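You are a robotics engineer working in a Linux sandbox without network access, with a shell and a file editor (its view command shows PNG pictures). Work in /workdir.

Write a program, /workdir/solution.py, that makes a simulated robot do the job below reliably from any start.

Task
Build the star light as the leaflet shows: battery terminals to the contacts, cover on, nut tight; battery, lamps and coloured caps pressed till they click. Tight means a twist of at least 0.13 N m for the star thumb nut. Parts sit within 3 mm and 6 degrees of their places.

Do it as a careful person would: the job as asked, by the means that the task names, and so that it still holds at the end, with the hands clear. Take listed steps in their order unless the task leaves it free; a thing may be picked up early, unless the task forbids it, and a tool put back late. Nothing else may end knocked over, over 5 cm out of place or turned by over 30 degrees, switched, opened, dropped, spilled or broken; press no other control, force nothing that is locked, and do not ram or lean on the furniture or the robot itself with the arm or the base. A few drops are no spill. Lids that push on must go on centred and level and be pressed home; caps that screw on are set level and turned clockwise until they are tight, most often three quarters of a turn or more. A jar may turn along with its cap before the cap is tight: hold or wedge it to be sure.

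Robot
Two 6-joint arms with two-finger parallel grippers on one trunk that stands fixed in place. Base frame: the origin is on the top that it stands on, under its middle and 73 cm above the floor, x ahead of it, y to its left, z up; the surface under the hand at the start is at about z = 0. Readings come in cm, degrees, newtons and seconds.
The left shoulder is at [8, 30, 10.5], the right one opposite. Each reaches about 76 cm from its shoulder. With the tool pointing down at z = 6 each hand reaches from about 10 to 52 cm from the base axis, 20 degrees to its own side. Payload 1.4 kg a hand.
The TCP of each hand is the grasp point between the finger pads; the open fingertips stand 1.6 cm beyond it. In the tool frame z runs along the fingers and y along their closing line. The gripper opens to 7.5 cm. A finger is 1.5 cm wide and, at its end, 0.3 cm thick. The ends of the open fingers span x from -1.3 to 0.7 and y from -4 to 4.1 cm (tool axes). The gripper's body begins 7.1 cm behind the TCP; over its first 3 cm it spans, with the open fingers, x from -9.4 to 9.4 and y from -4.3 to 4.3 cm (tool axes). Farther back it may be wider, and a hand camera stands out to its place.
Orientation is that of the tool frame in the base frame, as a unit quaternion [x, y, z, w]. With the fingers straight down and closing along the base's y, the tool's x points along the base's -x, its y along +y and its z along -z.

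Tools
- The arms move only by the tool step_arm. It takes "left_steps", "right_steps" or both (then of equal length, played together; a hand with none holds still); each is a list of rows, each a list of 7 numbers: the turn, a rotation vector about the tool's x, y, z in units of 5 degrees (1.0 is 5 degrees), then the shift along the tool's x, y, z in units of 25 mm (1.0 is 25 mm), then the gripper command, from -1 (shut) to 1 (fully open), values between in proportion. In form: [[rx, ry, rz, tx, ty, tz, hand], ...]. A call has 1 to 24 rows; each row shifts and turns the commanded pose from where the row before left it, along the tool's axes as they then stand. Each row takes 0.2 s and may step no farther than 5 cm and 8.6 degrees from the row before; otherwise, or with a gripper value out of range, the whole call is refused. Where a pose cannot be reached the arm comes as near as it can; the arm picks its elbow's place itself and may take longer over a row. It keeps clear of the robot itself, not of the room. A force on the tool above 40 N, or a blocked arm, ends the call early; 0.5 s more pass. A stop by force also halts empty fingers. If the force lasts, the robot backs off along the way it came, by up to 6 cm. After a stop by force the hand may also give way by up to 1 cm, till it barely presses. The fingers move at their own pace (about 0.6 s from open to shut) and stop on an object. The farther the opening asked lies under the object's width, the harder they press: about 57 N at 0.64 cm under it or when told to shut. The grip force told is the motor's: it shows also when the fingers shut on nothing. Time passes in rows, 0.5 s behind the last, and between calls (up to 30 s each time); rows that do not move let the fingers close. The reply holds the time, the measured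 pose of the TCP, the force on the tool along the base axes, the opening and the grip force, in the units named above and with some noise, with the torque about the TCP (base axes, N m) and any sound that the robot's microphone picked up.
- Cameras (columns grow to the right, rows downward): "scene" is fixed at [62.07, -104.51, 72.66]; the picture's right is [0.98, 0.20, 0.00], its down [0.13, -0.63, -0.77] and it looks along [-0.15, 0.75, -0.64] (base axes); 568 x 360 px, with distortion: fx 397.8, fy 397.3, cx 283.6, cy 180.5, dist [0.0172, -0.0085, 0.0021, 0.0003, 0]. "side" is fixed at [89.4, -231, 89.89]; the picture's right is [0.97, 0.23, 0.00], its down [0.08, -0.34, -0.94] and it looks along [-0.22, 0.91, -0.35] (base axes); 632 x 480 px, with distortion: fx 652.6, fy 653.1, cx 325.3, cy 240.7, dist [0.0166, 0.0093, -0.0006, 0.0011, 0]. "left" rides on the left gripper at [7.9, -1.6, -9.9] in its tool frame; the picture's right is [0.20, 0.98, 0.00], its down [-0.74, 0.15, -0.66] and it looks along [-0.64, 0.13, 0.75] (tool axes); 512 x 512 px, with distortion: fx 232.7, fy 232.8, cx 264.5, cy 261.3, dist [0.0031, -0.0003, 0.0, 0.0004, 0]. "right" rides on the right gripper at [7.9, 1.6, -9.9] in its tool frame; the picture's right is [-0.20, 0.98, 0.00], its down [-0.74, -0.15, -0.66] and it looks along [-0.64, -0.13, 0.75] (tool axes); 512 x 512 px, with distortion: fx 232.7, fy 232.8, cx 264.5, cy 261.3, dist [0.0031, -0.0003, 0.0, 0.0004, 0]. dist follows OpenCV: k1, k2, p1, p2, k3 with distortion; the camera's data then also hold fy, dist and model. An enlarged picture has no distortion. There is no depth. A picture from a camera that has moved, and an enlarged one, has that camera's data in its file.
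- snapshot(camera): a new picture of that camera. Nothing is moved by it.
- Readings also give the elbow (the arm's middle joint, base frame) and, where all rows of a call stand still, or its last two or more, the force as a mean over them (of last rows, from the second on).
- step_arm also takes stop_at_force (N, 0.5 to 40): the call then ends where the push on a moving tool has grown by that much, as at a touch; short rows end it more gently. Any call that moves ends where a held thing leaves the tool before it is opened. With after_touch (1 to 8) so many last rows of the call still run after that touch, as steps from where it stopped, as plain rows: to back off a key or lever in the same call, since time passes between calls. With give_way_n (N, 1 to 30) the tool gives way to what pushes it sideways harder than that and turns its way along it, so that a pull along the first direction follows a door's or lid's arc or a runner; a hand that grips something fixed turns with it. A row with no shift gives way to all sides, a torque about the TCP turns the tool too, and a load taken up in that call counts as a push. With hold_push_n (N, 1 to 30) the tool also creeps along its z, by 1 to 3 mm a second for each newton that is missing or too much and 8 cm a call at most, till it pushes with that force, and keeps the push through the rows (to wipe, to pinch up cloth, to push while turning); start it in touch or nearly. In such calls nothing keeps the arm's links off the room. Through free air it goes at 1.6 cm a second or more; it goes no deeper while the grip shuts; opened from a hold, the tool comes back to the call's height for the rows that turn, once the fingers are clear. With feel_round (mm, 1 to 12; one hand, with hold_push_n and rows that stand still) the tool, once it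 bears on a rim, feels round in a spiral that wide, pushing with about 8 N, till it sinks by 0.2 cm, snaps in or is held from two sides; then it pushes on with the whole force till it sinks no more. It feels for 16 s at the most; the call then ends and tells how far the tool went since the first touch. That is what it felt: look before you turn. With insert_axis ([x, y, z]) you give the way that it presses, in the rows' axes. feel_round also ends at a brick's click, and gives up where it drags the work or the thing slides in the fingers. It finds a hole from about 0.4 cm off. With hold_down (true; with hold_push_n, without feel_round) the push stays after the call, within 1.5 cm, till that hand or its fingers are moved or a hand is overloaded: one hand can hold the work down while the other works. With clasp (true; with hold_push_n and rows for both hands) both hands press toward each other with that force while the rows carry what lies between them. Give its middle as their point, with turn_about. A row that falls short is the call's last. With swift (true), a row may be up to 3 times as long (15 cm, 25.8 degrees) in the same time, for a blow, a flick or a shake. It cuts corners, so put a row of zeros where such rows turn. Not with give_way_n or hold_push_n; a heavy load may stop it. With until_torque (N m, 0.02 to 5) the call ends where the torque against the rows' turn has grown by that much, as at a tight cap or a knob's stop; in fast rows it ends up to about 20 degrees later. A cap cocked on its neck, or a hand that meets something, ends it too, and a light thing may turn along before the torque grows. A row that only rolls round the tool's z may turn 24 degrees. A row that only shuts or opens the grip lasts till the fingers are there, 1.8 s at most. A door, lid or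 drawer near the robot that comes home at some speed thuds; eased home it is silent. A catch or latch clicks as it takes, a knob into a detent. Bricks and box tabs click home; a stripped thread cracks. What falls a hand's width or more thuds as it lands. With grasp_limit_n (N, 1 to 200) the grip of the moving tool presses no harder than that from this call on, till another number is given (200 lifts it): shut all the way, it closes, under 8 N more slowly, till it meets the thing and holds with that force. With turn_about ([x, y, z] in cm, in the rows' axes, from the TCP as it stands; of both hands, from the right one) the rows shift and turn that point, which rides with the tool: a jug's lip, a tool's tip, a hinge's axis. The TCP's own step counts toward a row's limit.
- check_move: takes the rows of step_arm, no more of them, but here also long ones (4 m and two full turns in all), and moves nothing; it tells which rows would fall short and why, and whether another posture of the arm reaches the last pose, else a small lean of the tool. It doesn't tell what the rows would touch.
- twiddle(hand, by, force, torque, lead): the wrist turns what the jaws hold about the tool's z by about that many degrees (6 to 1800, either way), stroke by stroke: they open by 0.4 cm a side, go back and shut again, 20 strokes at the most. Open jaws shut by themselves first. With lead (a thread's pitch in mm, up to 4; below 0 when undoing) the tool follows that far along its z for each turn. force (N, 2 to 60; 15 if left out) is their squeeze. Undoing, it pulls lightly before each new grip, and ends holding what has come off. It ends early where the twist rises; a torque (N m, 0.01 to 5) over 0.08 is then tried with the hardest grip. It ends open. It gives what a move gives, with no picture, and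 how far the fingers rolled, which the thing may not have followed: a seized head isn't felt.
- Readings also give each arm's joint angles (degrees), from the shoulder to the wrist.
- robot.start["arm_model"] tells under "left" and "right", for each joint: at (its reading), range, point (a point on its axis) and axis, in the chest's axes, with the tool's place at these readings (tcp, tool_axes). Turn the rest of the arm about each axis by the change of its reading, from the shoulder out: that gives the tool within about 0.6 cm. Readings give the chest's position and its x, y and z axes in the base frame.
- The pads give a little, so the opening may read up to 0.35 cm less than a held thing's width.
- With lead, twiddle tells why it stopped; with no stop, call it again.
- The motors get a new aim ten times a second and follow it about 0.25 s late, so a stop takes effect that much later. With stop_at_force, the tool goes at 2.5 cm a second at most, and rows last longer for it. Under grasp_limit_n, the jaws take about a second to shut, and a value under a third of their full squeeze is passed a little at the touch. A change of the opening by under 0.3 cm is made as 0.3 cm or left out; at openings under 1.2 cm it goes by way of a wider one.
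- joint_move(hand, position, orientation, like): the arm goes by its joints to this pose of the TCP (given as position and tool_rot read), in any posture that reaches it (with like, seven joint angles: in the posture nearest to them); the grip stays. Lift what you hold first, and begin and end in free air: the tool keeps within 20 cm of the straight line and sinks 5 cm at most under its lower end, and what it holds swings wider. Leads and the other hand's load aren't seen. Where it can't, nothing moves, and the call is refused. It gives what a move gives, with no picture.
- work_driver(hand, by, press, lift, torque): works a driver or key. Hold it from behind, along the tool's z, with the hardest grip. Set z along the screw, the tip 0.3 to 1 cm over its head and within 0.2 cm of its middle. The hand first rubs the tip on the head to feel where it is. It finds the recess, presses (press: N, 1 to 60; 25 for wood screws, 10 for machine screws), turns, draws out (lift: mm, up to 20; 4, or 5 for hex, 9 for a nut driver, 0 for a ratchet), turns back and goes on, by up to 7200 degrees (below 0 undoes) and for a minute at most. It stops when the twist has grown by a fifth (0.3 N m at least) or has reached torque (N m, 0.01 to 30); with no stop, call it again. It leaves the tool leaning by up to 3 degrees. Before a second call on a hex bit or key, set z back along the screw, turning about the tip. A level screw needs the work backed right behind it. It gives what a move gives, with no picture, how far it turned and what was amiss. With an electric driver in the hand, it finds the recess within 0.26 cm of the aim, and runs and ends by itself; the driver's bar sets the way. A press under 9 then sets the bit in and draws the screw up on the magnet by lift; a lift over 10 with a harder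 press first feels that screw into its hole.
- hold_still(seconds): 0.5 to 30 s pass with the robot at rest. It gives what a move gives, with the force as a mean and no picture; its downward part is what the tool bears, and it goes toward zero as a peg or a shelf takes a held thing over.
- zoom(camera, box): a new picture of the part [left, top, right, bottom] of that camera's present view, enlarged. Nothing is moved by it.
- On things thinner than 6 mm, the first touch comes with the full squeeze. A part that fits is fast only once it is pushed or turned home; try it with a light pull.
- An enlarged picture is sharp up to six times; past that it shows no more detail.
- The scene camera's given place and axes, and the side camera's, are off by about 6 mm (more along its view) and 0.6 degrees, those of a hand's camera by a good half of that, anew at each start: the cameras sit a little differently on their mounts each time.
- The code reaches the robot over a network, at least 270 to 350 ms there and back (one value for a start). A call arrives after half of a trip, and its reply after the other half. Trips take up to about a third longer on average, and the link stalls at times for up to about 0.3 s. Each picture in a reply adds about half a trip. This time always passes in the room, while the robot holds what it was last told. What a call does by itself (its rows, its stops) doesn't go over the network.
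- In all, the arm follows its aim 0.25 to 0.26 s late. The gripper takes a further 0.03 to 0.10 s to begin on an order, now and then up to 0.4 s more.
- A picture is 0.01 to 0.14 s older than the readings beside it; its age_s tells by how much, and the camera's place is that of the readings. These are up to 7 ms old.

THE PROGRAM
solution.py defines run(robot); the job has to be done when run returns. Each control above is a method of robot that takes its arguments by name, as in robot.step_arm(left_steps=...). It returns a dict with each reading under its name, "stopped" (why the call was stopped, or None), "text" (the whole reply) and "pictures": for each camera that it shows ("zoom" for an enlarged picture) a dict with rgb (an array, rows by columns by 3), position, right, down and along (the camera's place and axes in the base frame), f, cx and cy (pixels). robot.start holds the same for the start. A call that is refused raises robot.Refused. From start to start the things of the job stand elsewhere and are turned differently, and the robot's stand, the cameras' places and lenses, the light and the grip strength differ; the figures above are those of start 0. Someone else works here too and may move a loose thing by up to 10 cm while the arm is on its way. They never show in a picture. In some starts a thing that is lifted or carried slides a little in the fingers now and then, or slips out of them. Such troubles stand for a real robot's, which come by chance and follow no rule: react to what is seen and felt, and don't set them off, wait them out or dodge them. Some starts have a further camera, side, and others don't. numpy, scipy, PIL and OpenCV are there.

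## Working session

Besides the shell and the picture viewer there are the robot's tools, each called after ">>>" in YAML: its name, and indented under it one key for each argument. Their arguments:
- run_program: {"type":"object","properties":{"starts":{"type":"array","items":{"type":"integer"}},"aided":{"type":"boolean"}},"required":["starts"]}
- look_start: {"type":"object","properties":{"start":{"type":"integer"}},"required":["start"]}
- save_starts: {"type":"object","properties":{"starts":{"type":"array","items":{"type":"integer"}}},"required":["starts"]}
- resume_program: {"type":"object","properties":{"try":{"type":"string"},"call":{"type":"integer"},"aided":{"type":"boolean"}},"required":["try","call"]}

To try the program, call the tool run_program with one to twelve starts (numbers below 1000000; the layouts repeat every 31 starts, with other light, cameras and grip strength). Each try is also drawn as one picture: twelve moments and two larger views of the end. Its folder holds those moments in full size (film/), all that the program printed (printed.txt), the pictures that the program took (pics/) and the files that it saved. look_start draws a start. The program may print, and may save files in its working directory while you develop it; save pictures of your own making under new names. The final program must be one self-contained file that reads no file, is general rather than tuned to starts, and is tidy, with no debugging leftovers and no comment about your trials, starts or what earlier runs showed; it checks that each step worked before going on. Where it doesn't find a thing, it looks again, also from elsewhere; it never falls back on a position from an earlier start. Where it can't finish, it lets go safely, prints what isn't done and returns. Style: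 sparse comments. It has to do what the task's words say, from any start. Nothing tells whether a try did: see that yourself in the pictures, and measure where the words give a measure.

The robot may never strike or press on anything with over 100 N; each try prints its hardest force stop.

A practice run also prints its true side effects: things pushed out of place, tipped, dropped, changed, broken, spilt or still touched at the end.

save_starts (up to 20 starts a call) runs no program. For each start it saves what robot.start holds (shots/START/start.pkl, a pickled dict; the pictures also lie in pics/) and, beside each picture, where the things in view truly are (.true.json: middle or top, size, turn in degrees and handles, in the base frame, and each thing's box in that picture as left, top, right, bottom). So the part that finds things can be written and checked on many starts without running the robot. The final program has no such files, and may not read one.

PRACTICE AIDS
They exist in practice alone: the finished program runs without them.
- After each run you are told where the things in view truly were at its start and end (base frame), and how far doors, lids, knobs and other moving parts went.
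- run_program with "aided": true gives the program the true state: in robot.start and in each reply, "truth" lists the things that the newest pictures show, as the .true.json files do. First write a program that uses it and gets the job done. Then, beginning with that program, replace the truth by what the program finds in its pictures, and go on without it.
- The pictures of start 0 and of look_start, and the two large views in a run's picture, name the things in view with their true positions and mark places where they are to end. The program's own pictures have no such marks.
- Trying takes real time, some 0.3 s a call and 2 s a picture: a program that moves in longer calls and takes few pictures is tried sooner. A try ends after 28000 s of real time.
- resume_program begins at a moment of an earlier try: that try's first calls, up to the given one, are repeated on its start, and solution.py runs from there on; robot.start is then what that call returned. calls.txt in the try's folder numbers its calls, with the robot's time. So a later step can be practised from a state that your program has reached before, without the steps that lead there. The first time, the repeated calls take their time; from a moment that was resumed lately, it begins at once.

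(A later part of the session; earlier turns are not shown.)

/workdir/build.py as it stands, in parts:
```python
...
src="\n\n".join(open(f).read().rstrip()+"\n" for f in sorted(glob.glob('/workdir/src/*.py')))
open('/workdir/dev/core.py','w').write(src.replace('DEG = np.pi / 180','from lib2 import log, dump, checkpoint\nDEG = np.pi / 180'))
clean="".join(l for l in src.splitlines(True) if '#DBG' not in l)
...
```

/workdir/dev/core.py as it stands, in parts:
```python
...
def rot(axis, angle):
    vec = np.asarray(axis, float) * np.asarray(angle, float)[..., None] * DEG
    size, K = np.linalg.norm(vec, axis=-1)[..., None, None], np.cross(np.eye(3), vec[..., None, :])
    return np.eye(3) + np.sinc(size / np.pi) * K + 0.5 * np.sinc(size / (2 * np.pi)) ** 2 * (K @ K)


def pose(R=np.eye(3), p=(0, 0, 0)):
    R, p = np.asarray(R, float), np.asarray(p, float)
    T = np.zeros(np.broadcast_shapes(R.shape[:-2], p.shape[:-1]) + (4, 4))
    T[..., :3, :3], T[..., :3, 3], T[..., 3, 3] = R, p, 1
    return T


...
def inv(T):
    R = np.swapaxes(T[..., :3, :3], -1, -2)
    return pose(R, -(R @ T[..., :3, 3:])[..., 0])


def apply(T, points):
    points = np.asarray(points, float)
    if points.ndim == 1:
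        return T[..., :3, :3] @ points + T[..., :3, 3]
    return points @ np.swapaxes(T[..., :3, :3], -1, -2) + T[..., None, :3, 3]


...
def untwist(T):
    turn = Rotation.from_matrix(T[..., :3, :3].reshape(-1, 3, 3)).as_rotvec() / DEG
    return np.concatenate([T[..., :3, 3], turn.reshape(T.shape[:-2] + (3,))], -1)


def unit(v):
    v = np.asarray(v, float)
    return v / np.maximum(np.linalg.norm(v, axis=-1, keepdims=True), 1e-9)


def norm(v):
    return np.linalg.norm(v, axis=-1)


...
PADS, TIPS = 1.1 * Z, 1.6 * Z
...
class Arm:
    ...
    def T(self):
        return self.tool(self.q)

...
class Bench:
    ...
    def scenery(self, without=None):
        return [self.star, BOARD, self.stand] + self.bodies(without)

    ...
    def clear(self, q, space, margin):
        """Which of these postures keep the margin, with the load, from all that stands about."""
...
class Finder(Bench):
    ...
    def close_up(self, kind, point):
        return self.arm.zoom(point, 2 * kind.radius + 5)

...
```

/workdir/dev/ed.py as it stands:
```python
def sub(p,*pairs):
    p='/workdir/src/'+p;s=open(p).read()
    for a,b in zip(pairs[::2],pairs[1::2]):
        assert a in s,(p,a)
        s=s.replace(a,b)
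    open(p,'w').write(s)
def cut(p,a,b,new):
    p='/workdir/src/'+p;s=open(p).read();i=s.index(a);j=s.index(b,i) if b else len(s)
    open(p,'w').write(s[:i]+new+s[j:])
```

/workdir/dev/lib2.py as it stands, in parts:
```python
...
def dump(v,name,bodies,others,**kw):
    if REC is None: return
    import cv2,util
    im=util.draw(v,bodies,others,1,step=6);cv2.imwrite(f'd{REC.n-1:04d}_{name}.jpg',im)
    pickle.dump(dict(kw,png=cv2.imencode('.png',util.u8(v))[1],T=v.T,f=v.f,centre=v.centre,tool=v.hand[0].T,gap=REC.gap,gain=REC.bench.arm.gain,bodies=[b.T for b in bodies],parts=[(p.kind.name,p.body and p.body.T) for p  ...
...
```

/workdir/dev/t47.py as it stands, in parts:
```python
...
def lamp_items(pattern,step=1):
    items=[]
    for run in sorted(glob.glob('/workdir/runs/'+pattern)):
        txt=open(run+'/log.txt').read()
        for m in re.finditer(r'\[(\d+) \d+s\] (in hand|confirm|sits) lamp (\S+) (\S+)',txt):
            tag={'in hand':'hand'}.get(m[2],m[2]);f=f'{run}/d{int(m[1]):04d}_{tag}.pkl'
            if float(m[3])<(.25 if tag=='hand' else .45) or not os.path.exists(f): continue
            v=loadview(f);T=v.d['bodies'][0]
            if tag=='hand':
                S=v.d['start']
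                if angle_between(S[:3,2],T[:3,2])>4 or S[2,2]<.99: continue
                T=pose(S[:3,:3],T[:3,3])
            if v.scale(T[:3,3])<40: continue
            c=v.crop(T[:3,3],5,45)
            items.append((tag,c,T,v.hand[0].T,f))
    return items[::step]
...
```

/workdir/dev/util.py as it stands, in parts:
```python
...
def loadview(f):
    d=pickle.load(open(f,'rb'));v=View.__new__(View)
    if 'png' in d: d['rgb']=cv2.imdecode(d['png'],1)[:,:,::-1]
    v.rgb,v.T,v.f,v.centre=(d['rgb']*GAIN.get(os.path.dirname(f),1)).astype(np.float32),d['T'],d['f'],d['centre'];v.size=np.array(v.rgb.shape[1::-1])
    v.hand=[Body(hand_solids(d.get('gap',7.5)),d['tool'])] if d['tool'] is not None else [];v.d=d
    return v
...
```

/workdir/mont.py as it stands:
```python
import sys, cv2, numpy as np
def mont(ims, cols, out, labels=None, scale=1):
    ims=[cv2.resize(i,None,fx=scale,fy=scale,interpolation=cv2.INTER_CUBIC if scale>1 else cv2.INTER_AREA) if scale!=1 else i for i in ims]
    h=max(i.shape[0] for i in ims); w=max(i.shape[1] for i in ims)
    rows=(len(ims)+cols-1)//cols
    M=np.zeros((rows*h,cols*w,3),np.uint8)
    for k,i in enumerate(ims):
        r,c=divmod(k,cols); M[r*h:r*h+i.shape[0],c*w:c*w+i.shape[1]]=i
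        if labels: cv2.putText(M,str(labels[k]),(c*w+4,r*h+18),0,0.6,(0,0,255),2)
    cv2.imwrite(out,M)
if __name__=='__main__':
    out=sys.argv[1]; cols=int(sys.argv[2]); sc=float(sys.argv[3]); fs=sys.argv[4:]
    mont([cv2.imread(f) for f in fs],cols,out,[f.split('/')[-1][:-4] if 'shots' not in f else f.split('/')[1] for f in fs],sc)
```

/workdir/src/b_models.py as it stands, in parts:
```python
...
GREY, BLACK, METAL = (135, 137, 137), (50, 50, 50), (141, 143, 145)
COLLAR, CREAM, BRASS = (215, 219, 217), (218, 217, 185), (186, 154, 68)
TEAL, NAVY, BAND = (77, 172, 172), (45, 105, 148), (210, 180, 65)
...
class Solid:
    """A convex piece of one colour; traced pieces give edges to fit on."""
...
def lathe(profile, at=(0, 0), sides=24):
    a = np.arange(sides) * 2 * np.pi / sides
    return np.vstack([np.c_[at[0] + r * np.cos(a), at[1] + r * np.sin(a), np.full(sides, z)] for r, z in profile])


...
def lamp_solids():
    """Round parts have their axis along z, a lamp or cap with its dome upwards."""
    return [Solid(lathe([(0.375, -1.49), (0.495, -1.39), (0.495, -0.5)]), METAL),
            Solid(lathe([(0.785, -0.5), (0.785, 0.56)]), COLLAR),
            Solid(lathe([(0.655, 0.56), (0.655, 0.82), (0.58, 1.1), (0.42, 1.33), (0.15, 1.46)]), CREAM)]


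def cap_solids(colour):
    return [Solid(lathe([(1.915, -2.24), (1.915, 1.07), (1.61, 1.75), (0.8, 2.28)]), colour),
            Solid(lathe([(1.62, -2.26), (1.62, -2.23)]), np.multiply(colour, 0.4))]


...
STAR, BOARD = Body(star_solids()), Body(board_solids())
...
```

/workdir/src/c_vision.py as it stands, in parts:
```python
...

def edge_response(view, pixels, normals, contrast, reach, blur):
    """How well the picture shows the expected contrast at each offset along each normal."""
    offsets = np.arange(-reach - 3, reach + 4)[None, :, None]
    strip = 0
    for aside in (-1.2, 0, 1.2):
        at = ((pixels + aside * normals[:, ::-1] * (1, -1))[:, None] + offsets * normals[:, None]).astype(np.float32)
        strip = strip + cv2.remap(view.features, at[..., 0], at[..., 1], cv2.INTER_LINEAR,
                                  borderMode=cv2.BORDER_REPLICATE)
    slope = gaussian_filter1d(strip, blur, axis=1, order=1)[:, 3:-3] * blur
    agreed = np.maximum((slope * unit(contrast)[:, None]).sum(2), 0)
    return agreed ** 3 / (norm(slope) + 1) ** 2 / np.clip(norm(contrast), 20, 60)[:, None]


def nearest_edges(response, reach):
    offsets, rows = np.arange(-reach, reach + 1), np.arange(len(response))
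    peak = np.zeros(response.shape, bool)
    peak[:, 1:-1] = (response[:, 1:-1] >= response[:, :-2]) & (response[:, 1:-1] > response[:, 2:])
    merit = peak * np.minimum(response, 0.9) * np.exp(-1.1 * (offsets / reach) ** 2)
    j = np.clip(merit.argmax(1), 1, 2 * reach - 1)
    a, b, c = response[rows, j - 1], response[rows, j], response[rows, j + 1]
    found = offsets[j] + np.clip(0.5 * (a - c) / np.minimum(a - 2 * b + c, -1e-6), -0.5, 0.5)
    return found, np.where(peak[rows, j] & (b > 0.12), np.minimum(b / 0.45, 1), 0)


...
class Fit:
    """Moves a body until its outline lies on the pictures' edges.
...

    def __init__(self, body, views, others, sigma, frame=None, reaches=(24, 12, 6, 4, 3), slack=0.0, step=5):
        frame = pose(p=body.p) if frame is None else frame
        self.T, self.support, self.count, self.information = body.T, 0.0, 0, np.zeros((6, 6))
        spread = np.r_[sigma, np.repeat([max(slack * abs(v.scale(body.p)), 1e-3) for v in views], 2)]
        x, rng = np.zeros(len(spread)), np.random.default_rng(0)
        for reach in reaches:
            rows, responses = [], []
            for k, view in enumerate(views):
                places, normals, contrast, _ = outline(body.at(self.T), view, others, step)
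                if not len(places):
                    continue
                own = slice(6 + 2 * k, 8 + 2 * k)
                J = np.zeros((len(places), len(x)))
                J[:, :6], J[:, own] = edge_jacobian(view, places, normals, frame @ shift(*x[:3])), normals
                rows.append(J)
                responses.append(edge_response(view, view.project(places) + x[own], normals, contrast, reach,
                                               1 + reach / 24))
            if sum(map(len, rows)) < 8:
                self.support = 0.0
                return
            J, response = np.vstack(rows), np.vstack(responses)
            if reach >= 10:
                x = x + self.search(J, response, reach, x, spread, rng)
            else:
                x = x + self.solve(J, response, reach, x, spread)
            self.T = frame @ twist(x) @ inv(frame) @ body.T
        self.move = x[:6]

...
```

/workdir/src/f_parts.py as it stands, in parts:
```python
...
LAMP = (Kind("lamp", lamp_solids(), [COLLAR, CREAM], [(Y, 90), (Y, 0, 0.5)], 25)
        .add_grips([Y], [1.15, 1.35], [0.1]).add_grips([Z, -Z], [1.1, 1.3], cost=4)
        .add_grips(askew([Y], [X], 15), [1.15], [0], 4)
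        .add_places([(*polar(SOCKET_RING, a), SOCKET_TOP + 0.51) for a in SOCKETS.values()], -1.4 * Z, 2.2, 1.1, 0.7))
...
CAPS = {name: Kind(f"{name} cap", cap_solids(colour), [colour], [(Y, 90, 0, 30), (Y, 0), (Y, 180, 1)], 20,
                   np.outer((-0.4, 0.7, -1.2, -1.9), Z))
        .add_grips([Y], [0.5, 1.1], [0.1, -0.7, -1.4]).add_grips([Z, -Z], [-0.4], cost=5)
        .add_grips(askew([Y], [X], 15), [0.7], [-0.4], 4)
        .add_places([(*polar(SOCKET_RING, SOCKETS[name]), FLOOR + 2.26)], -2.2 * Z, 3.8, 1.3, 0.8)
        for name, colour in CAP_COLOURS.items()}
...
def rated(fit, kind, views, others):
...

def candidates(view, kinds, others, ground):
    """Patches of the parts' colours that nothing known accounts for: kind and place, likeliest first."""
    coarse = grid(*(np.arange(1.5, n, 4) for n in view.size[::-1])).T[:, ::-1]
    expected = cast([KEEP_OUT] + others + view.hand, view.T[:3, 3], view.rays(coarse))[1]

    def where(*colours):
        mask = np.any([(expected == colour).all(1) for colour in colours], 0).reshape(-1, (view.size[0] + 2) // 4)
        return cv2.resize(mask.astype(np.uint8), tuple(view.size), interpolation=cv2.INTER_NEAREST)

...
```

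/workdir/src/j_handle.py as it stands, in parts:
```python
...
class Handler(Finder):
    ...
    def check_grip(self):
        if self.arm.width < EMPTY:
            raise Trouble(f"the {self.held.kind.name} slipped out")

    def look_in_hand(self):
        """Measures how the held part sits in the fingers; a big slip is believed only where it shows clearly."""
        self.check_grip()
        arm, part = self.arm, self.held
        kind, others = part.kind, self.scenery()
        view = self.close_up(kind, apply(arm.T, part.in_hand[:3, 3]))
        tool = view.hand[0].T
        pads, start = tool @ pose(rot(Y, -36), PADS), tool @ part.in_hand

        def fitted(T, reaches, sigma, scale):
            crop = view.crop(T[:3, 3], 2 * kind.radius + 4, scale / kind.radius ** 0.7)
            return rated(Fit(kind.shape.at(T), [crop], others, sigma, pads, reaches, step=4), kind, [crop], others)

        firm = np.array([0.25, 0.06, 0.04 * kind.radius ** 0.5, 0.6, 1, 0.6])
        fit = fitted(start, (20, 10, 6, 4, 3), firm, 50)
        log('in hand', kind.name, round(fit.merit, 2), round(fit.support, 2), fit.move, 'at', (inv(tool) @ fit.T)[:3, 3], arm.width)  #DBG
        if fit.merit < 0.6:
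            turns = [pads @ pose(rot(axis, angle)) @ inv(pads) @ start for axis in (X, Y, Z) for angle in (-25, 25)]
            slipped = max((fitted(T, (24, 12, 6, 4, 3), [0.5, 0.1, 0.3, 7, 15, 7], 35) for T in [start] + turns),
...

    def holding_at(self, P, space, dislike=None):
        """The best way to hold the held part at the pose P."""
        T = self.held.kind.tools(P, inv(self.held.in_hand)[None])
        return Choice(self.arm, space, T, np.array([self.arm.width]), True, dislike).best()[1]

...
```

```bash
cd /workdir && python3 - <<'E'
import sys; sys.path.insert(0,'/workdir/dev')
from ed import *
sub('b_models.py','COLLAR, CREAM, BRASS = (215, 219, 217)','COLLAR, CREAM, BRASS = (215, 219, 217)')
cut('b_models.py','    return [Solid(lathe([(0.375, -1.49)','def cap_solids','''    dome = [(0.675, 0.56), (0.675, 0.87), (0.625, 1.1), (0.475, 1.3), (0.275, 1.42), (0.07, 1.47)]
    return [Solid(lathe([(0.375, -1.5), (0.495, -1.4), (0.495, -0.5)]), METAL),
            Solid(lathe([(0.785, -0.5), (0.785, 0.49), (0.715, 0.56)]), (195, 197, 197)), Solid(lathe(dome), CREAM)]


''')
cut('c_vision.py','def edge_response','def nearest_edges','''def edge_response(view, pixels, normals, contrast, reach, blur, shaded=False):
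    """How well the picture shows the expected contrast at each offset; in shade either side may be the brighter."""
    offsets = np.arange(-reach - 3, reach + 4)[None, :, None]
    strip = 0
    for aside in (-1.2, 0, 1.2):
        at = ((pixels + aside * normals[:, ::-1] * (1, -1))[:, None] + offsets * normals[:, None]).astype(np.float32)
        strip = strip + cv2.remap(view.features, at[..., 0], at[..., 1], cv2.INTER_LINEAR,
                                  borderMode=cv2.BORDER_REPLICATE)
    slope = gaussian_filter1d(strip, blur, axis=1, order=1)[:, 3:-3] * blur
    expected = np.array([contrast] + [contrast * (0, 1, 1) + step * X for step in (30, -30) if shaded])[:, :, None]
    agreed = np.maximum((slope * unit(expected)).sum(-1), 0)
    return (agreed ** 3 / (norm(slope) + 1) ** 2 / np.clip(norm(expected), 20, 60)).max(0)


''')
sub('c_vision.py','slack=0.0, step=5):','slack=0.0, step=5,\n                 shaded=False):','1 + reach / 24))','1 + reach / 24, shaded))')
cut('j_handle.py','    def look_in_hand','    def holding_at','''    def look_in_hand(self):
        self.check_grip()
        part = self.held
        view = self.close_up(part.kind, apply(self.arm.T, part.in_hand[:3, 3]))
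        tool = view.hand[0].T
        fit = between_fingers(part.kind, tool @ part.in_hand, view, self.scenery())
        dump(view, 'hand', [part.kind.shape.at(fit.T)], self.scenery(), start=tool @ part.in_hand, kind=part.kind.name)  #DBG
        if fit.support > 0.22:
            part.in_hand = inv(tool) @ fit.T

''')
sub('f_parts.py','def candidates(','''def between_fingers(kind, start, view, others):
    """Fits a held part near the pose `start`; a big slip is believed only where it shows clearly."""
    pads = view.hand[0].T @ pose(rot(Y, -36), PADS)

    def fitted(T, reaches, sigma, scale):
        crop = view.crop(T[:3, 3], 2 * kind.radius + 4, scale / kind.radius ** 0.7)
        fit = Fit(kind.shape.at(T), [crop], others, sigma, pads, reaches, step=4, shaded=kind is LAMP)
        return rated(fit, kind, [crop], others)

    firm = np.array([0.25, 0.06, 0.04 * kind.radius ** 0.5, 0.6, 1, 0.6])
    fit = fitted(start, (20, 10, 6, 4, 3), firm, 50)
    log('in hand', kind.name, round(fit.merit, 2), round(fit.support, 2), fit.move, 'at', (inv(view.hand[0].T) @ fit.T)[:3, 3])  #DBG
    if fit.merit < 0.6:
        turns = [pads @ pose(rot(axis, angle)) @ inv(pads) @ start for axis in (X, Y, Z) for angle in (-25, 25)]
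        slipped = max((fitted(T, (24, 12, 6, 4, 3), [0.5, 0.1, 0.3, 7, 15, 7], 35) for T in [start] + turns),
                      key=lambda fit: fit.merit)
        slipped = fitted(slipped.T, (6, 4, 3), 2 * firm, 50)
        log('   or', round(slipped.merit, 2), round(slipped.support, 2), untwist(inv(pads) @ slipped.T @ inv(start) @ pads))  #DBG
        fit = slipped if slipped.merit > max(fit.merit + 0.17, 0.45) else fit
    if kind in CAPS.values():
        over = fitted(fit.T @ pose(rot(X, 180), -0.8 * Z), (16, 8, 4, 3), [0.5, 0.1, 0.5, 7, 10, 7], 35)
        log('   over', round(over.merit, 2))  #DBG
        fit = over if over.merit > max(fit.merit + 0.04, 0.6) else fit
    return fit


def candidates(''')
E
python3 build.py; cat > dev/t51.py <<'E'
from util import *
import re
out=[]
def lg(*a): out.append(' '.join(str(x) for x in a))
core.log=lg
for run in sorted(glob.glob('/workdir/runs/0[23]*')):
    if not os.path.exists(run+'/log.txt') or int(run.split('/')[-1][:3])<22: continue
    txt=open(run+'/log.txt').read()
    for m in re.finditer(r'\[(\d+) \d+s\] in hand lamp (\S+) (\S+)',txt):
        f=f'{run}/d{int(m[1]):04d}_hand.pkl'
        if not os.path.exists(f): continue
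        v=loadview(f);out.clear()
        if 'start' not in v.d: continue
        fit=between_fingers(LAMP,v.d['start'],v,[STAR,BOARD])
        print(f[14:-9],'U' if abs(v.d['tool'][2,2])>.95 else 's',m[2],'->',re.sub(' +',' ',' '.join(out).replace('in hand lamp','').split(' at ')[0]),re.sub(' +',' ',out[1]) if len(out)>1 else '',flush=True)
E
cd dev; python3 t51.py | cut -c1-150 | head -130
```

```text
022_start0/d0274 s 0.39 ->  0.43 0.36 [ 0.17 0.04 0.03 -0.04 0.43 -0.02]  or 0.49 0.44 [ 0.15 -0. 0.39 -2.24 -0.44 24.13]
022_start0/d0310 s 0.41 ->  0.49 0.53 [ 0.08 0.03 0.01 -0.06 0.35 -0. ]  or 0.58 0.54 [ 0.22 0.01 0.12 1.28 12.48 0.12]
022_start0/d0348 s 0.39 ->  0.49 0.47 [ 0.15 -0. 0. 0.04 -0.13 0.01]  or 0.57 0.52 [ 0.23 0. 0.07 8.3 11.6 -24.27]
022_start0/d0400 s 0.34 ->  0.44 0.41 [-0.02 -0. -0.01 -0.07 0.43 -0.01]  or 0.61 0.57 [ 0.1 0.01 0. -0.04 12.83 0.18]
022_start0/d0454 s 0.58 ->  0.66 0.58 [0.12 0.03 0.04 0.08 0.6 0.02] 
022_start10/d0269 s 0.41 ->  0.48 0.43 [-0. 0.05 0.03 0.09 0.39 0.02]  or 0.58 0.56 [ 0.09 -0. 0.25 3.21 8.31 0.21]
022_start10/d0307 s 0.42 ->  0.54 0.44 [ 0.12 0.01 0.03 -0.05 0.28 -0.02]  or 0.64 0.58 [ 0.22 -0.08 0.15 1.22 6.87 24.77]
022_start10/d0309 s 0.58 ->  0.69 0.63 [-0. -0.01 0.01 0.18 0.58 0.04] 
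022_start10/d0363 s 0.53 ->  0.67 0.6 [ 0.04 0.04 0.02 -0.06 1.02 0.03] 
022_start10/d0431 s 0.49 ->  0.61 0.54 [ 0.03 0.04 0.03 -0.07 0.53 -0.01] 
022_start10/d0503 U 0.65 ->  0.73 0.61 [ 0.11 0.05 0.03 -0.05 0.27 0.04] 
022_start15/d0238 s 0.45 ->  0.55 0.5 [0.05 0.06 0.03 0.09 0.25 0.02]  or 0.62 0.57 [ 0.16 -0.03 0.15 2.79 7.2 25.3 ]
022_start15/d0287 s 0.47 ->  0.57 0.5 [ 0.03 0.06 0.03 -0.06 0.3 0. ]  or 0.65 0.59 [ 0.1 0.02 0.14 2.1 6.85 -23.87]
022_start15/d0338 s 0.47 ->  0.65 0.6 [ 0.02 0.02 -0.02 -0.19 0.32 -0.04] 
022_start15/d0390 s 0.13 ->  0.15 0.24 [ 0.14 0.04 0.02 -0. -0.25 -0.09]  or 0.16 0.29 [ 0.2 0.07 0.01 -0.53 5.4 -0.86]
022_start17/d0262 s 0.47 ->  0.54 0.42 [ 0.08 0.05 0.04 -0.05 0.55 0.01]  or 0.66 0.58 [ 0.17 0.01 0.2 2.5 9.2 -25.66]
022_start17/d0327 s 0.49 ->  0.62 0.54 [-0.01 0.02 0.02 -0.05 0.71 0.01] 
022_start17/d0380 s 0.51 ->  0.54 0.44 [ 0.01 0.02 0.05 -0.02 0.48 0.03]  or 0.64 0.55 [ 0.08 0.15 0.31 -22.54 10.32 0.2 ]
022_start17/d0443 s 0.45 ->  0.48 0.4 [-0.11 0.06 0.02 0.06 -0.2 0.04]  or 0.69 0.67 [ 0.05 0.01 0.35 7.31 12.56 -24.33]
022_start17/d0535 s 0.68 ->  0.76 0.71 [-0.06 -0.01 0.02 0.17 0.6 0.04] 
022_start2/d0247 s 0.44 ->  0.46 0.37 [ 0.03 0.03 0.04 0.09 0.21 -0.01]  or 0.6 0.56 [ 0.1 -0.04 0.28 7.24 7.44 -25.15]
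022_start2/d0284 s 0.44 ->  0.55 0.43 [0.17 0.03 0.04 0.05 0.36 0. ]  or 0.74 0.67 [ 0.3 0.01 0.26 -0.85 12.42 0.07]
022_start2/d0365 s 0.45 ->  0.52 0.44 [-0.04 0.04 0.04 0.01 0.39 -0. ]  or 0.59 0.53 [ -0.04 0.03 0.3 0.11 1.89 -24.49]
022_start2/d0415 s 0.61 ->  0.77 0.72 [-0.08 -0.01 0.02 0.09 0.47 0. ] 
022_start2/d0446 U 0.47 ->  0.5 0.44 [-0.13 0.06 0.02 0.21 0.39 -0.1 ]  or 0.55 0.55 [-0.14 0.09 0.37 6.26 3.39 19.51]
022_start4/d0252 s 0.43 ->  0.44 0.35 [ 0.08 -0.01 0.02 0.04 0.2 0.02]  or 0.6 0.56 [ 0.17 -0.09 0.31 5.29 7.96 1.27]
022_start4/d0290 s 0.41 ->  0.46 0.35 [-0.09 0.03 0.02 -0.06 0.34 -0.01]  or 0.64 0.58 [ 0.03 -0.06 0.16 -0.54 14.8 25.71]
022_start4/d0363 s 0.4 ->  0.52 0.39 [0.11 0.07 0.03 0.12 0.13 0.05]  or 0.65 0.54 [ 0.24 0.01 0.35 7.55 13.43 -26.21]
022_start4/d0419 s 0.43 ->  0.5 0.4 [-0.03 0.02 0.03 -0.02 0.23 -0.04]  or 0.64 0.58 [ 0.05 -0.04 0.2 1.88 6.08 25.31]
022_start4/d0484 s 0.49 ->  0.46 0.32 [-0.06 0.03 0.03 0.07 0.17 0.02]  or 0.6 0.48 [ 0.18 0.21 0.5 -19.63 18.07 3.14]
022_start6/d0242 s 0.4 ->  0.43 0.34 [ 0.09 0.04 0.03 0.05 0.07 -0.02]  or 0.65 0.67 [ 0.18 -0. 0.33 1.72 8.13 24.91]
022_start6/d0309 s 0.46 ->  0.48 0.38 [ 0.08 0.04 0.02 -0.04 0.08 -0.03]  or 0.55 0.46 [ 0.06 0.02 0.43 1.45 -0.9 24.44]
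022_start6/d0360 s 0.4 ->  0.48 0.39 [-0.06 0.03 0.03 0.01 0.24 -0.01]  or 0.61 0.57 [ -0. -0.03 0.27 3.63 8.38 -26.18]
022_start6/d0413 s 0.51 ->  0.64 0.61 [-0.02 0.03 0.03 0.04 0.12 -0.01] 
022_start6/d0481 s 0.43 ->  0.53 0.4 [ 0.05 0.04 0.04 -0. 0.29 0.03]  or 0.71 0.69 [ 0.11 -0.04 0.39 3.79 5.55 -0.01]
023_start1/d0314 s 0.46 ->  0.45 0.36 [0.09 0.07 0.03 0.09 0.21 0. ]  or 0.6 0.57 [ 0.21 -0.01 0.3 3.79 9.44 -0.49]
023_start1/d0351 s 0.62 ->  0.66 0.57 [ 0.11 0. 0.04 0. 0.01 -0. ] 
023_start1/d0402 s 0.48 ->  0.53 0.45 [-0.02 -0. 0.03 0.04 0.05 -0. ]  or 0.59 0.51 [ 0.01 -0.18 0.09 19.04 4.42 -2.42]
023_start10/d0256 s 0.36 ->  0.38 0.29 [ 0.18 0.03 0.01 0.08 -0.19 0.03]  or 0.55 0.45 [ 0.4 0.16 0.45 -10.24 18.07 2.89]
023_start10/d0293 s 0.43 ->  0.49 0.46 [ 0.09 0.04 0.03 0.02 0.22 -0. ]  or 0.62 0.63 [ 0.16 0.04 0.19 2.1 6.89 24.24]
023_start10/d0352 s 0.47 ->  0.53 0.46 [0. 0.07 0.03 0.03 0.58 0.03]  or 0.61 0.59 [ 0.03 -0. 0.39 3.61 0.43 1.09]
023_start10/d0407 s 0.08 ->  0.13 0.22 [-0.03 0.03 0. -0.01 0.45 0.15]  or 0.14 0.27 [ 0.02 0. -0.06 24.38 3.83 -4.72]
023_start14/d0268 s 0.43 ->  0.52 0.53 [-0.1 -0. 0.02 -0.01 0.03 0.02]  or 0.6 0.6 [-0. -0.08 0.2 5.69 10.57 2.84]
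023_start14/d0327 s 0.41 ->  0.44 0.32 [-0.15 0.06 0.04 0.1 0.27 0. ]  or 0.62 0.57 [ 0.05 0.16 0.42 -14.78 16.89 1.2 ]
023_start14/d0388 s 0.42 ->  0.49 0.45 [-0.11 0.01 0.02 -0.01 0.16 0. ]  or 0.61 0.57 [ 0.02 -0.09 0.17 6.86 11.42 -3.43]
023_start14/d0404 s 0.48 ->  0.53 0.54 [ 0.11 -0.01 0.03 -0.17 0.4 -0.03]  or 0.62 0.63 [ 0.23 -0.11 0.04 7.74 9.98 -2.74]
023_start14/d0458 s 0.62 ->  0.72 0.66 [-0.05 -0.01 0.03 0.02 0.62 0.02] 
023_start14/d0517 s 0.06 ->  0.12 0.23 [-0.25 0.01 0. 0.01 0.3 -0.04]  or 0.13 0.28 [ -0.26 -0. -0.03 -25.4 3.16 -2.67]
023_start2/d0237 s 0.51 ->  0.59 0.54 [ 0.06 0.03 0.03 -0. 0.37 0.02]  or 0.6 0.55 [ 0.09 0.02 0.24 -0.16 2.38 -24. ]
023_start2/d0275 s 0.45 ->  0.64 0.59 [ 0.11 0.03 0.03 0.06 0.39 -0. ] 
023_start2/d0329 s 0.53 ->  0.62 0.54 [-0.08 0.03 0.03 -0.01 0.42 0.03] 
023_start2/d0382 s 0.62 ->  0.63 0.52 [0.04 0.03 0.05 0.04 0.18 0.01] 
023_start2/d0442 s 0.58 ->  0.69 0.62 [0.01 0.02 0.05 0.15 0.76 0.03] 
030_start1/d0269 s 0.47 ->  0.47 0.4 [ 0.02 0.01 0.02 -0.03 0.09 -0.01]  or 0.64 0.61 [ 0.12 -0.02 0.31 4.2 10.15 -25.27]
030_start1/d0295 U 0.3 ->  0.39 0.48 [ 0. -0.01 0.02 -0.04 -0.12 0.03]  or 0.39 0.46 [-0.01 0.07 0.19 5.71 0.46 20.45]
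030_start1/d0326 s 0.47 ->  0.53 0.5 [ 0.15 0.02 0.03 -0.07 0.37 0.01]  or 0.63 0.64 [ 0.21 -0.06 0.19 6.92 7.26 1.3 ]
030_start1/d0350 U 0.4 ->  0.53 0.59 [ 0.03 0. 0.01 -0.06 -0.21 0.04]  or 0.55 0.61 [ 0.04 0.03 0.16 -11.35 0.4 -12.06]
030_start1/d0396 s 0.4 ->  0.52 0.53 [ 0.04 0.02 0.04 0.07 0.3 -0.03]  or 0.55 0.53 [ 0.12 -0.08 0.15 6.98 9.12 -24.14]
030_start1/d0457 s 0.49 ->  0.57 0.53 [-0.09 -0.03 -0.01 -0.02 0.44 -0.02]  or 0.64 0.61 [ -0.04 -0.02 -0.05 7. 7.46 -24.98]
030_start1/d0518 s 0.56 ->  0.59 0.47 [ 0.08 0.01 0.04 -0.01 0.12 -0.02]  or 0.7 0.64 [ 0.11 -0.12 0.24 10.48 3.06 0.43]
030_start10/d0273 s 0.32 ->  0.34 0.27 [ 0.13 0.11 0.01 0.22 -0.26 0.06]  or 0.59 0.61 [ 0.35 -0.04 0.46 4.27 13.59 0.73]
030_start10/d0277 s 0.51 ->  0.67 0.59 [-0. -0.03 0.03 0.2 0.83 -0.02] 
030_start10/d0336 s 0.4 ->  0.51 0.44 [ 0.18 0.03 0.03 -0.02 0.16 -0.01]  or 0.62 0.58 [ 0.31 -0. 0.18 2.69 10.71 0.45]
030_start10/d0361 U 0.45 ->  0.57 0.61 [-0. 0.02 0.01 0.04 -0.15 -0.03]  or 0.59 0.65 [0.01 0. 0.15 0.34 0.65 0.19]
030_start10/d0413 s 0.47 ->  0.65 0.59 [-0.01 0.02 0.03 -0.07 0.51 0. ] 
030_start10/d0459 U 0.37 ->  0.48 0.45 [-0.02 0.01 0.01 0.03 -0.35 -0.02]  or 0.49 0.45 [ -0. 0.02 0.14 -10.99 0. -17.1 ]
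030_start10/d0516 s 0.48 ->  0.56 0.49 [ 0. 0.02 0.02 -0.05 0.38 -0.03]  or 0.65 0.55 [ 0.09 -0.02 0.17 3.8 18.48 -1.24]
030_start14/d0304 s 0.43 ->  0.5 0.49 [0. 0.02 0.03 0.04 0.18 0.01]  or 0.57 0.63 [-0.01 -0.02 0.31 -0.11 -0.34 1.09]
030_start14/d0330 U 0.26 ->  0.43 0.49 [-0.07 -0.01 0.01 -0.07 -0.1 0.05]  or 0.43 0.48 [-0.07 0.1 0.17 6.05 1.52 18.74]
030_start14/d0348 U 0.17 ->  0.38 0.26 [-0. 0.01 0. 0.04 -0.06 -0.02]  or 0.5 0.46 [ -0.2 0.05 0.3 7.38 -13.98 20. ]
030_start14/d0411 s 0.51 ->  0.58 0.51 [ 0.05 0.01 0.04 -0.01 0.45 -0. ]  or 0.71 0.69 [ 0.14 -0.03 0.19 2.33 9.09 0.77]
030_start14/d0445 U 0.38 ->  0.5 0.54 [-0.02 0. 0.01 -0.02 -0.29 0.01]  or 0.54 0.59 [-0.02 -0.01 0.15 0.09 0.95 0.42]
030_start14/d0498 s 0.45 ->  0.54 0.53 [0.09 0.01 0.02 0.05 0.01 0.03]  or 0.65 0.64 [ 0.19 -0.05 0.09 2.17 9.21 26.15]
030_start14/d0561 s 0.46 ->  0.53 0.41 [ 0.07 0.02 0.04 0.05 0.27 -0.01]  or 0.71 0.65 [ 0.15 -0.04 0.26 4.13 8.46 -0.66]
030_start14/d0664 s 0.44 ->  0.53 0.56 [-0.02 -0. 0.01 0.01 0.06 0.01]  or 0.58 0.54 [ 0.09 -0.06 0.05 4.69 10.45 1.42]
030_start14/d0732 s 0.41 ->  0.43 0.39 [ 0.06 0.02 0.02 -0.03 0.09 -0.01]  or 0.62 0.68 [ 0.14 -0.01 0.22 2.36 8.4 24.74]
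030_start21/d0269 s 0.49 ->  0.59 0.48 [0.19 0.01 0.03 0.21 0.3 0.01]  or 0.67 0.58 [ 0.21 -0.04 0.27 4.88 2.98 -24.71]
030_start21/d0314 s 0.54 ->  0.68 0.59 [ 0. 0.03 0.02 -0.07 0.85 0.01] 
030_start21/d0395 s 0.46 ->  0.65 0.54 [-0.06 -0.01 -0.03 -0.24 0.01 -0.05] 
030_start21/d0453 s 0.51 ->  0.63 0.55 [-0.06 0.01 -0. -0.06 -0.1 -0.01] 
030_start21/d0547 s 0.42 ->  0.46 0.36 [ 0.03 0.03 0.02 -0.11 0.77 -0.02]  or 0.58 0.45 [ 0.18 -0.06 0.32 5.52 19.26 1. ]
030_start4/d0274 s 0.41 ->  0.45 0.33 [ 0.02 0.03 0.02 0.05 0.09 -0.02]  or 0.62 0.53 [ 0.13 0.22 0.45 -16.72 9.56 0.03]
030_start4/d0299 U 0.3 ->  0.41 0.49 [-0.05 0.01 0.01 -0.03 -0.08 0.02]  or 0.42 0.43 [-0.03 0.07 0.2 7.06 2.79 20.14]
030_start4/d0332 s 0.48 ->  0.5 0.39 [0.17 0.04 0.05 0.03 0.62 0. ]  or 0.67 0.63 [ 0.26 -0.08 0.27 3.68 5.6 26.1 ]
030_start4/d0378 s 0.44 ->  0.49 0.44 [ 0.11 0.03 0.03 -0.04 0.05 -0. ]  or 0.61 0.59 [ 0.21 -0.03 0.23 2.51 9.42 25.27]
030_start4/d0447 s 0.57 ->  0.66 0.6 [-0.04 -0. -0.01 -0.18 0.71 0. ] 
030_start4/d0514 s 0.45 ->  0.5 0.41 [ 0.05 0.02 0.04 0.03 0.27 -0.03]  or 0.65 0.62 [ 0.13 -0.05 0.22 2.13 7.96 -24.4 ]
032_start10/d0062 s 0.41 ->  0.43 0.32 [ 0.03 0.06 0.03 0.08 0.64 -0. ]  or 0.6 0.56 [ 0.15 0.01 0.28 2.46 7.09 25.64]
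032_start10/d0095 U 0.34 ->  0.49 0.6 [ 0.11 0.02 0.01 0.18 -0.13 -0.13]  or 0.51 0.63 [ 0.12 -0.03 0.15 -9.94 0.56 -17.3 ]
032_start10/d0131 s 0.42 ->  0.46 0.37 [ 0.14 0.08 0.03 -0.04 0.58 0. ]  or 0.64 0.6 [ 0.33 -0.01 0.25 4.79 13.93 0.41]
032_start10/d0163 U 0.39 ->  0.53 0.53 [ 0.01 0.02 0. 0.06 -0.22 -0.05]  or 0.51 0.51 [ 0.02 0. 0.1 0.4 0.45 -0.25]
032_start10/d0225 s 0.41 ->  0.51 0.44 [0.01 0.03 0.03 0.05 0.39 0.01]  or 0.58 0.51 [ 0.11 -0.05 0.16 6.98 8.12 -2.76]
032_start4/d0065 s 0.4 ->  0.42 0.33 [ 0.01 0.02 0.02 -0.09 0.52 -0. ]  or 0.52 0.49 [-0. -0. 0.4 1.79 0.75 -0.09]
032_start4/d0098 U 0.43 ->  0.65 0.59 [-0.01 0.02 0.01 -0.03 -0.23 0.03] 
032_start4/d0138 s 0.41 ->  0.48 0.36 [0.18 0.04 0.04 0.04 0.36 0. ]  or 0.61 0.55 [ 0.27 -0.06 0.21 5.73 6.62 1.02]
032_start4/d0198 s 0.42 ->  0.48 0.39 [ 0.17 0.04 0.03 -0.09 0.2 -0. ]  or 0.55 0.54 [ 0.16 0.01 0.33 -0.51 -0.4 0.24]
```

```bash
cd /workdir && cat dev/t45.py; python3 dev/t45.py 030 lamp | cut -c1-200 | head -50
```

```text
import re,glob,sys,numpy as np
np.set_printoptions(suppress=True,precision=2)
def vec(s): return np.array(s.split(),float)
what=sys.argv[2] if len(sys.argv)>2 else 'lamp'
for run in sorted(glob.glob(f'/workdir/runs/{sys.argv[1]}_*')):
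    print(run);cur=None;w=None
    def flush():
        global cur
        if cur and 'ev' in cur and cur['ev']:
            z=cur['z'];h=z[:2]/max(np.hypot(*z[:2]),1e-6) if z[2]>-.97 else np.array([1.,0]);n=np.array([-h[1],h[0]])
            print(' ',cur['n'],f"tz{z[2]:.2f}",cur.get('hand'),cur.get('or',''),'dips',cur['dips'],' '.join(f"{k[:4]}({m[:2]@h:.2f},{m[:2]@n:.2f},h{hh})" for k,m,hh in cur['ev'] if k!='dipped'))
        cur=None
    for l in open(run+'/log.txt'):
        if m:=re.match(r'\[(\d+) .*bring (\D+) \[.*\] \[(.*)\]',l):
            flush();cur=dict(n=m[1],z=vec(m[3]),ev=[],dips=0) if what in m[2] else None
        elif not cur: continue
        elif m:=re.search(r'in hand \D+ (\S+) (\S+) \[(.*?)\] at \[(.*?)\] (\S+)',l): cur['hand']=f"m{m[1]} at{vec(m[4])[[0,2]]} w{m[5]}"
        elif m:=re.search(r'   or (\S+) (\S+) \[(.*?)\]',l): cur['or']=f"or{m[1]} r{vec(m[3])[3:].round()}"
        elif '  dip ' in l: cur['dips']+=1
        elif m:=re.search(r'  (dipped|sunk|felt) \[(.*?)\] (\S+)',l): cur['ev'].append((m[1],vec(m[2]),m[3]))
        elif 'CHECKP' in l or 'TROUBLE' in l: flush()
/workdir/runs/030_start1
  265 tz-0.71 m0.47 at[-0.04  1.24] w1.43 or0.52 r[ 4. 10. -1.] dips 3 sunk(0.16,-0.00,h1.06) felt(0.26,0.03,h0.27)
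  291 tz-1.00 m0.3 at[0.   1.14] w1.41 or0.32 r[-1. -2. -0.] dips 3 sunk(0.10,-0.04,h0.4)
  322 tz-0.71 m0.47 at[0.04 1.44] w1.43 or0.56 r[ 5.  5. 25.] dips 1 sunk(0.18,-0.06,h0.26)
  346 tz-1.00 m0.4 at[0.12 1.12] w1.45 or0.43 r[-1. -3.  0.] dips 2 sunk(-0.17,0.06,h0.26)
  392 tz-0.70 m0.4 at[-0.12  1.19] w1.43 or0.5 r[6. 6. 1.] dips 2 sunk(0.15,-0.02,h0.35)
  452 tz-0.71 m0.49 at[-0.17  1.34] w1.43 or0.64 r[ 4.  4. 25.] dips 1 sunk(0.10,0.00,h0.04)
  514 tz-0.77 m0.56 at[-0.06  1.14] w1.43 or0.62 r[3. 5. 0.] dips 5 sunk(0.19,0.05,h1.21) felt(0.23,-0.06,h0.39)
/workdir/runs/030_start10
  273 tz-0.80 m0.51 at[0.2  1.47] w1.39 or0.55 r[ 1.  1. -1.] dips 6 sunk(0.23,-0.09,h1.24) felt(-0.05,-0.07,h1.02) felt(0.53,0.05,h0.21)
  332 tz-0.70 m0.4 at[0.01 1.18] w1.39 or0.53 r[4. 8. 1.] dips 1 sunk(0.24,-0.14,h1.09) felt(0.37,-0.07,h0.33)
  357 tz-1.00 m0.45 at[0.09 1.18] w1.39 or0.48 r[-0. -2. -0.] dips 1 sunk(-0.02,0.00,h0.31)
  409 tz-0.72 m0.47 at[-0.07  1.09] w1.39 or0.57 r[ 0.  9. -0.] dips 1 sunk(0.22,0.06,h1.03) felt(0.36,-0.03,h0.15)
  455 tz-1.00 m0.37 at[0.06 1.17] w1.43 or0.37 r[ 1. -1. -1.] dips 3 sunk(-0.04,-0.27,h1.19) felt(0.08,-0.27,h1.23) felt(0.10,0.08,h0.23)
  512 tz-0.71 m0.48 at[-0.27  1.44] w1.46 or0.52 r[ 2. 18. -1.] dips 6 sunk(0.15,0.09,h1.03) felt(0.30,-0.02,h0.19)
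/workdir/runs/030_start14
  300 tz-0.64 m0.43 at[-0.05  1.  ] w1.4 or0.53 r[ 7. 10. -2.] dips 3 sunk(0.11,0.07,h1.11) felt(0.12,0.04,h0.33)
  326 tz-1.00 m0.26 at[-0.16  1.06] w1.43 or0.33 r[-20.  18.  -5.] dips 4 sunk(-0.03,-0.18,h1.12) felt(0.01,-0.13,h1.2) felt(-0.05,-0.10,h0.96)
  344 tz-1.00 m0.17 at[-0.32  0.94] w1.43 or0.35 r[ -1. -18.   1.] dips 1 sunk(-0.05,0.09,h0.73) felt(-0.01,0.13,h0.8) felt(-0.13,0.20,h0.71)
  407 tz-0.71 m0.51 at[-0.06  1.26] w1.46 or0.56 r[ 3.  9. -0.] dips 6 sunk(0.14,0.01,h0.3)
  441 tz-1.00 m0.38 at[0.02 1.34] w1.43 or0.41 r[ 0. -2.  0.] dips 5 sunk(0.16,-0.08,h0.31)
  494 tz-0.64 m0.45 at[-0.07  1.26] w1.4 or0.54 r[ 7. 10.  2.] dips 1 sunk(0.27,0.18,h1.09) felt(0.29,-0.02,h0.22)
  556 tz-0.71 m0.46 at[-0.06  1.25] w1.4 or0.57 r[ 4.  9. -0.] dips 1 sunk(0.26,0.01,h1.03) felt(0.17,-0.05,h0.38)
  659 tz-0.65 m0.44 at[-0.08  1.1 ] w1.43 or0.54 r[ 3.  8. 26.] dips 4 sunk(0.15,-0.07,h0.84) felt(0.18,0.06,h0.19)
  727 tz-0.64 m0.41 at[-0.13  1.08] w1.4 or0.51 r[ 6. 10.  2.] dips 2 sunk(0.23,0.08,h0.33)
/workdir/runs/030_start15
/workdir/runs/030_start21
  265 tz-0.78 m0.49 at[0.05 1.28] w1.43 or0.56 r[  6.   2. -25.] dips 1 sunk(0.23,-0.03,h1.24) felt(0.20,-0.02,h0.41)
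  310 tz-0.77 m0.54 at[0.03 1.34] w1.43 or0.57 r[3. 6. 1.] dips 1 sunk(0.09,-0.00,h0.24)
  391 tz-0.72 m0.46 at[-0.02  1.11] w1.43 or0.62 r[ 3.  2. 25.] dips 1 sunk(0.13,0.02,h0.14)
  449 tz-0.71 m0.51 at[-0.09  1.1 ] w1.45 or0.6 r[ 2.  3. 26.] dips 5 sunk(0.15,0.04,h0.15)
  543 tz-0.70 m0.42 at[-0.27  1.36] w1.4 or0.47 r[ 2. 10.  1.] dips 1 sunk(0.22,-0.04,h1.41) felt(0.25,0.03,h0.58)
/workdir/runs/030_start4
  270 tz-0.71 m0.41 at[0.03 1.1 ] w1.41 or0.55 r[-9.  3.  2.] dips 2 sunk(0.11,-0.03,h1.26) felt(0.13,-0.05,h0.46)
  295 tz-1.00 m0.3 at[-0.02  1.17] w1.44 or0.32 r[-20.  17.  -5.] dips 2 sunk(0.06,0.04,h0.8) felt(0.05,-0.04,h0.25)
  328 tz-0.71 m0.48 at[0.12 1.3 ] w1.41 or0.49 r[-13.  -3.   2.] dips 1 sunk(0.25,-0.01,h1.27) felt(0.20,-0.05,h0.37)
  373 tz-0.64 m0.44 at[-0.06  1.2 ] w1.43 or0.53 r[ 3.  9. 25.] dips 1 sunk(0.23,0.03,h1.14) felt(0.39,-0.10,h0.3)
  443 tz-0.72 m0.57 at[0.11 1.02] w1.41 or0.65 r[ 4.  3. 24.] dips 2 sunk(0.25,0.18,h0.74) felt(0.21,-0.00,h0.37)
  509 tz-0.71 m0.45 at[-0.1   1.15] w1.43 or0.51 r[-16.   5.   0.] dips 1 sunk(0.16,0.07,h1.19) felt(0.32,0.01,h0.28)
```

```bash
cd /workdir && python3 mont.py m.png 3 0.6 runs/022_start15/d0390_hand.jpg runs/023_start10/d0407_hand.jpg runs/023_start14/d0517_hand.jpg; grep -h "in hand" runs/030_*/log.txt runs/02[2-9]*/log.txt | grep -v lamp | sed 's/ cap/cap/' | awk '{k=$5; sub(/.*cap/,"cap",k); a[k]=a[k]" "$6} END{for(k in a) print k, a[k]}'
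```

```text
battery  0.6 0.53 0.6 0.63 0.47 0.48 0.64 0.55 0.72 0.62 0.68 0.62 0.72 0.66 0.64 0.56 0.6 0.63 0.61 0.61 0.64 0.63 0.63
cap  0.68 0.82 0.7 0.76 0.61 0.78 0.82 0.59 0.59 0.81 0.56 0.8 0.76 0.73 0.61 0.73 0.82 0.8 0.78 0.42 0.72 0.66 0.66 0.7 0.74 0.37 0.48 0.72 0.77 0.72 0.7 0.81 0.7 0.71 0.7 0.6 0.67 0.73 0.76 0.67 0.6 0.39 0.67 0.35 0.56 0.78 0.82 0.75 0.78 0.75 0.65
nut  0.31 0.38 0.31 0.3 0.35 0.42 0.35 0.42 0.35 0.36 0.36 0.34 0.37 0.34 0.37 0.32 0.35
cover  0.7 0.71 0.75 0.73 0.74 0.78 0.7 0.74 0.78 0.83 0.73 0.78 0.7 0.74 0.75 0.8
```

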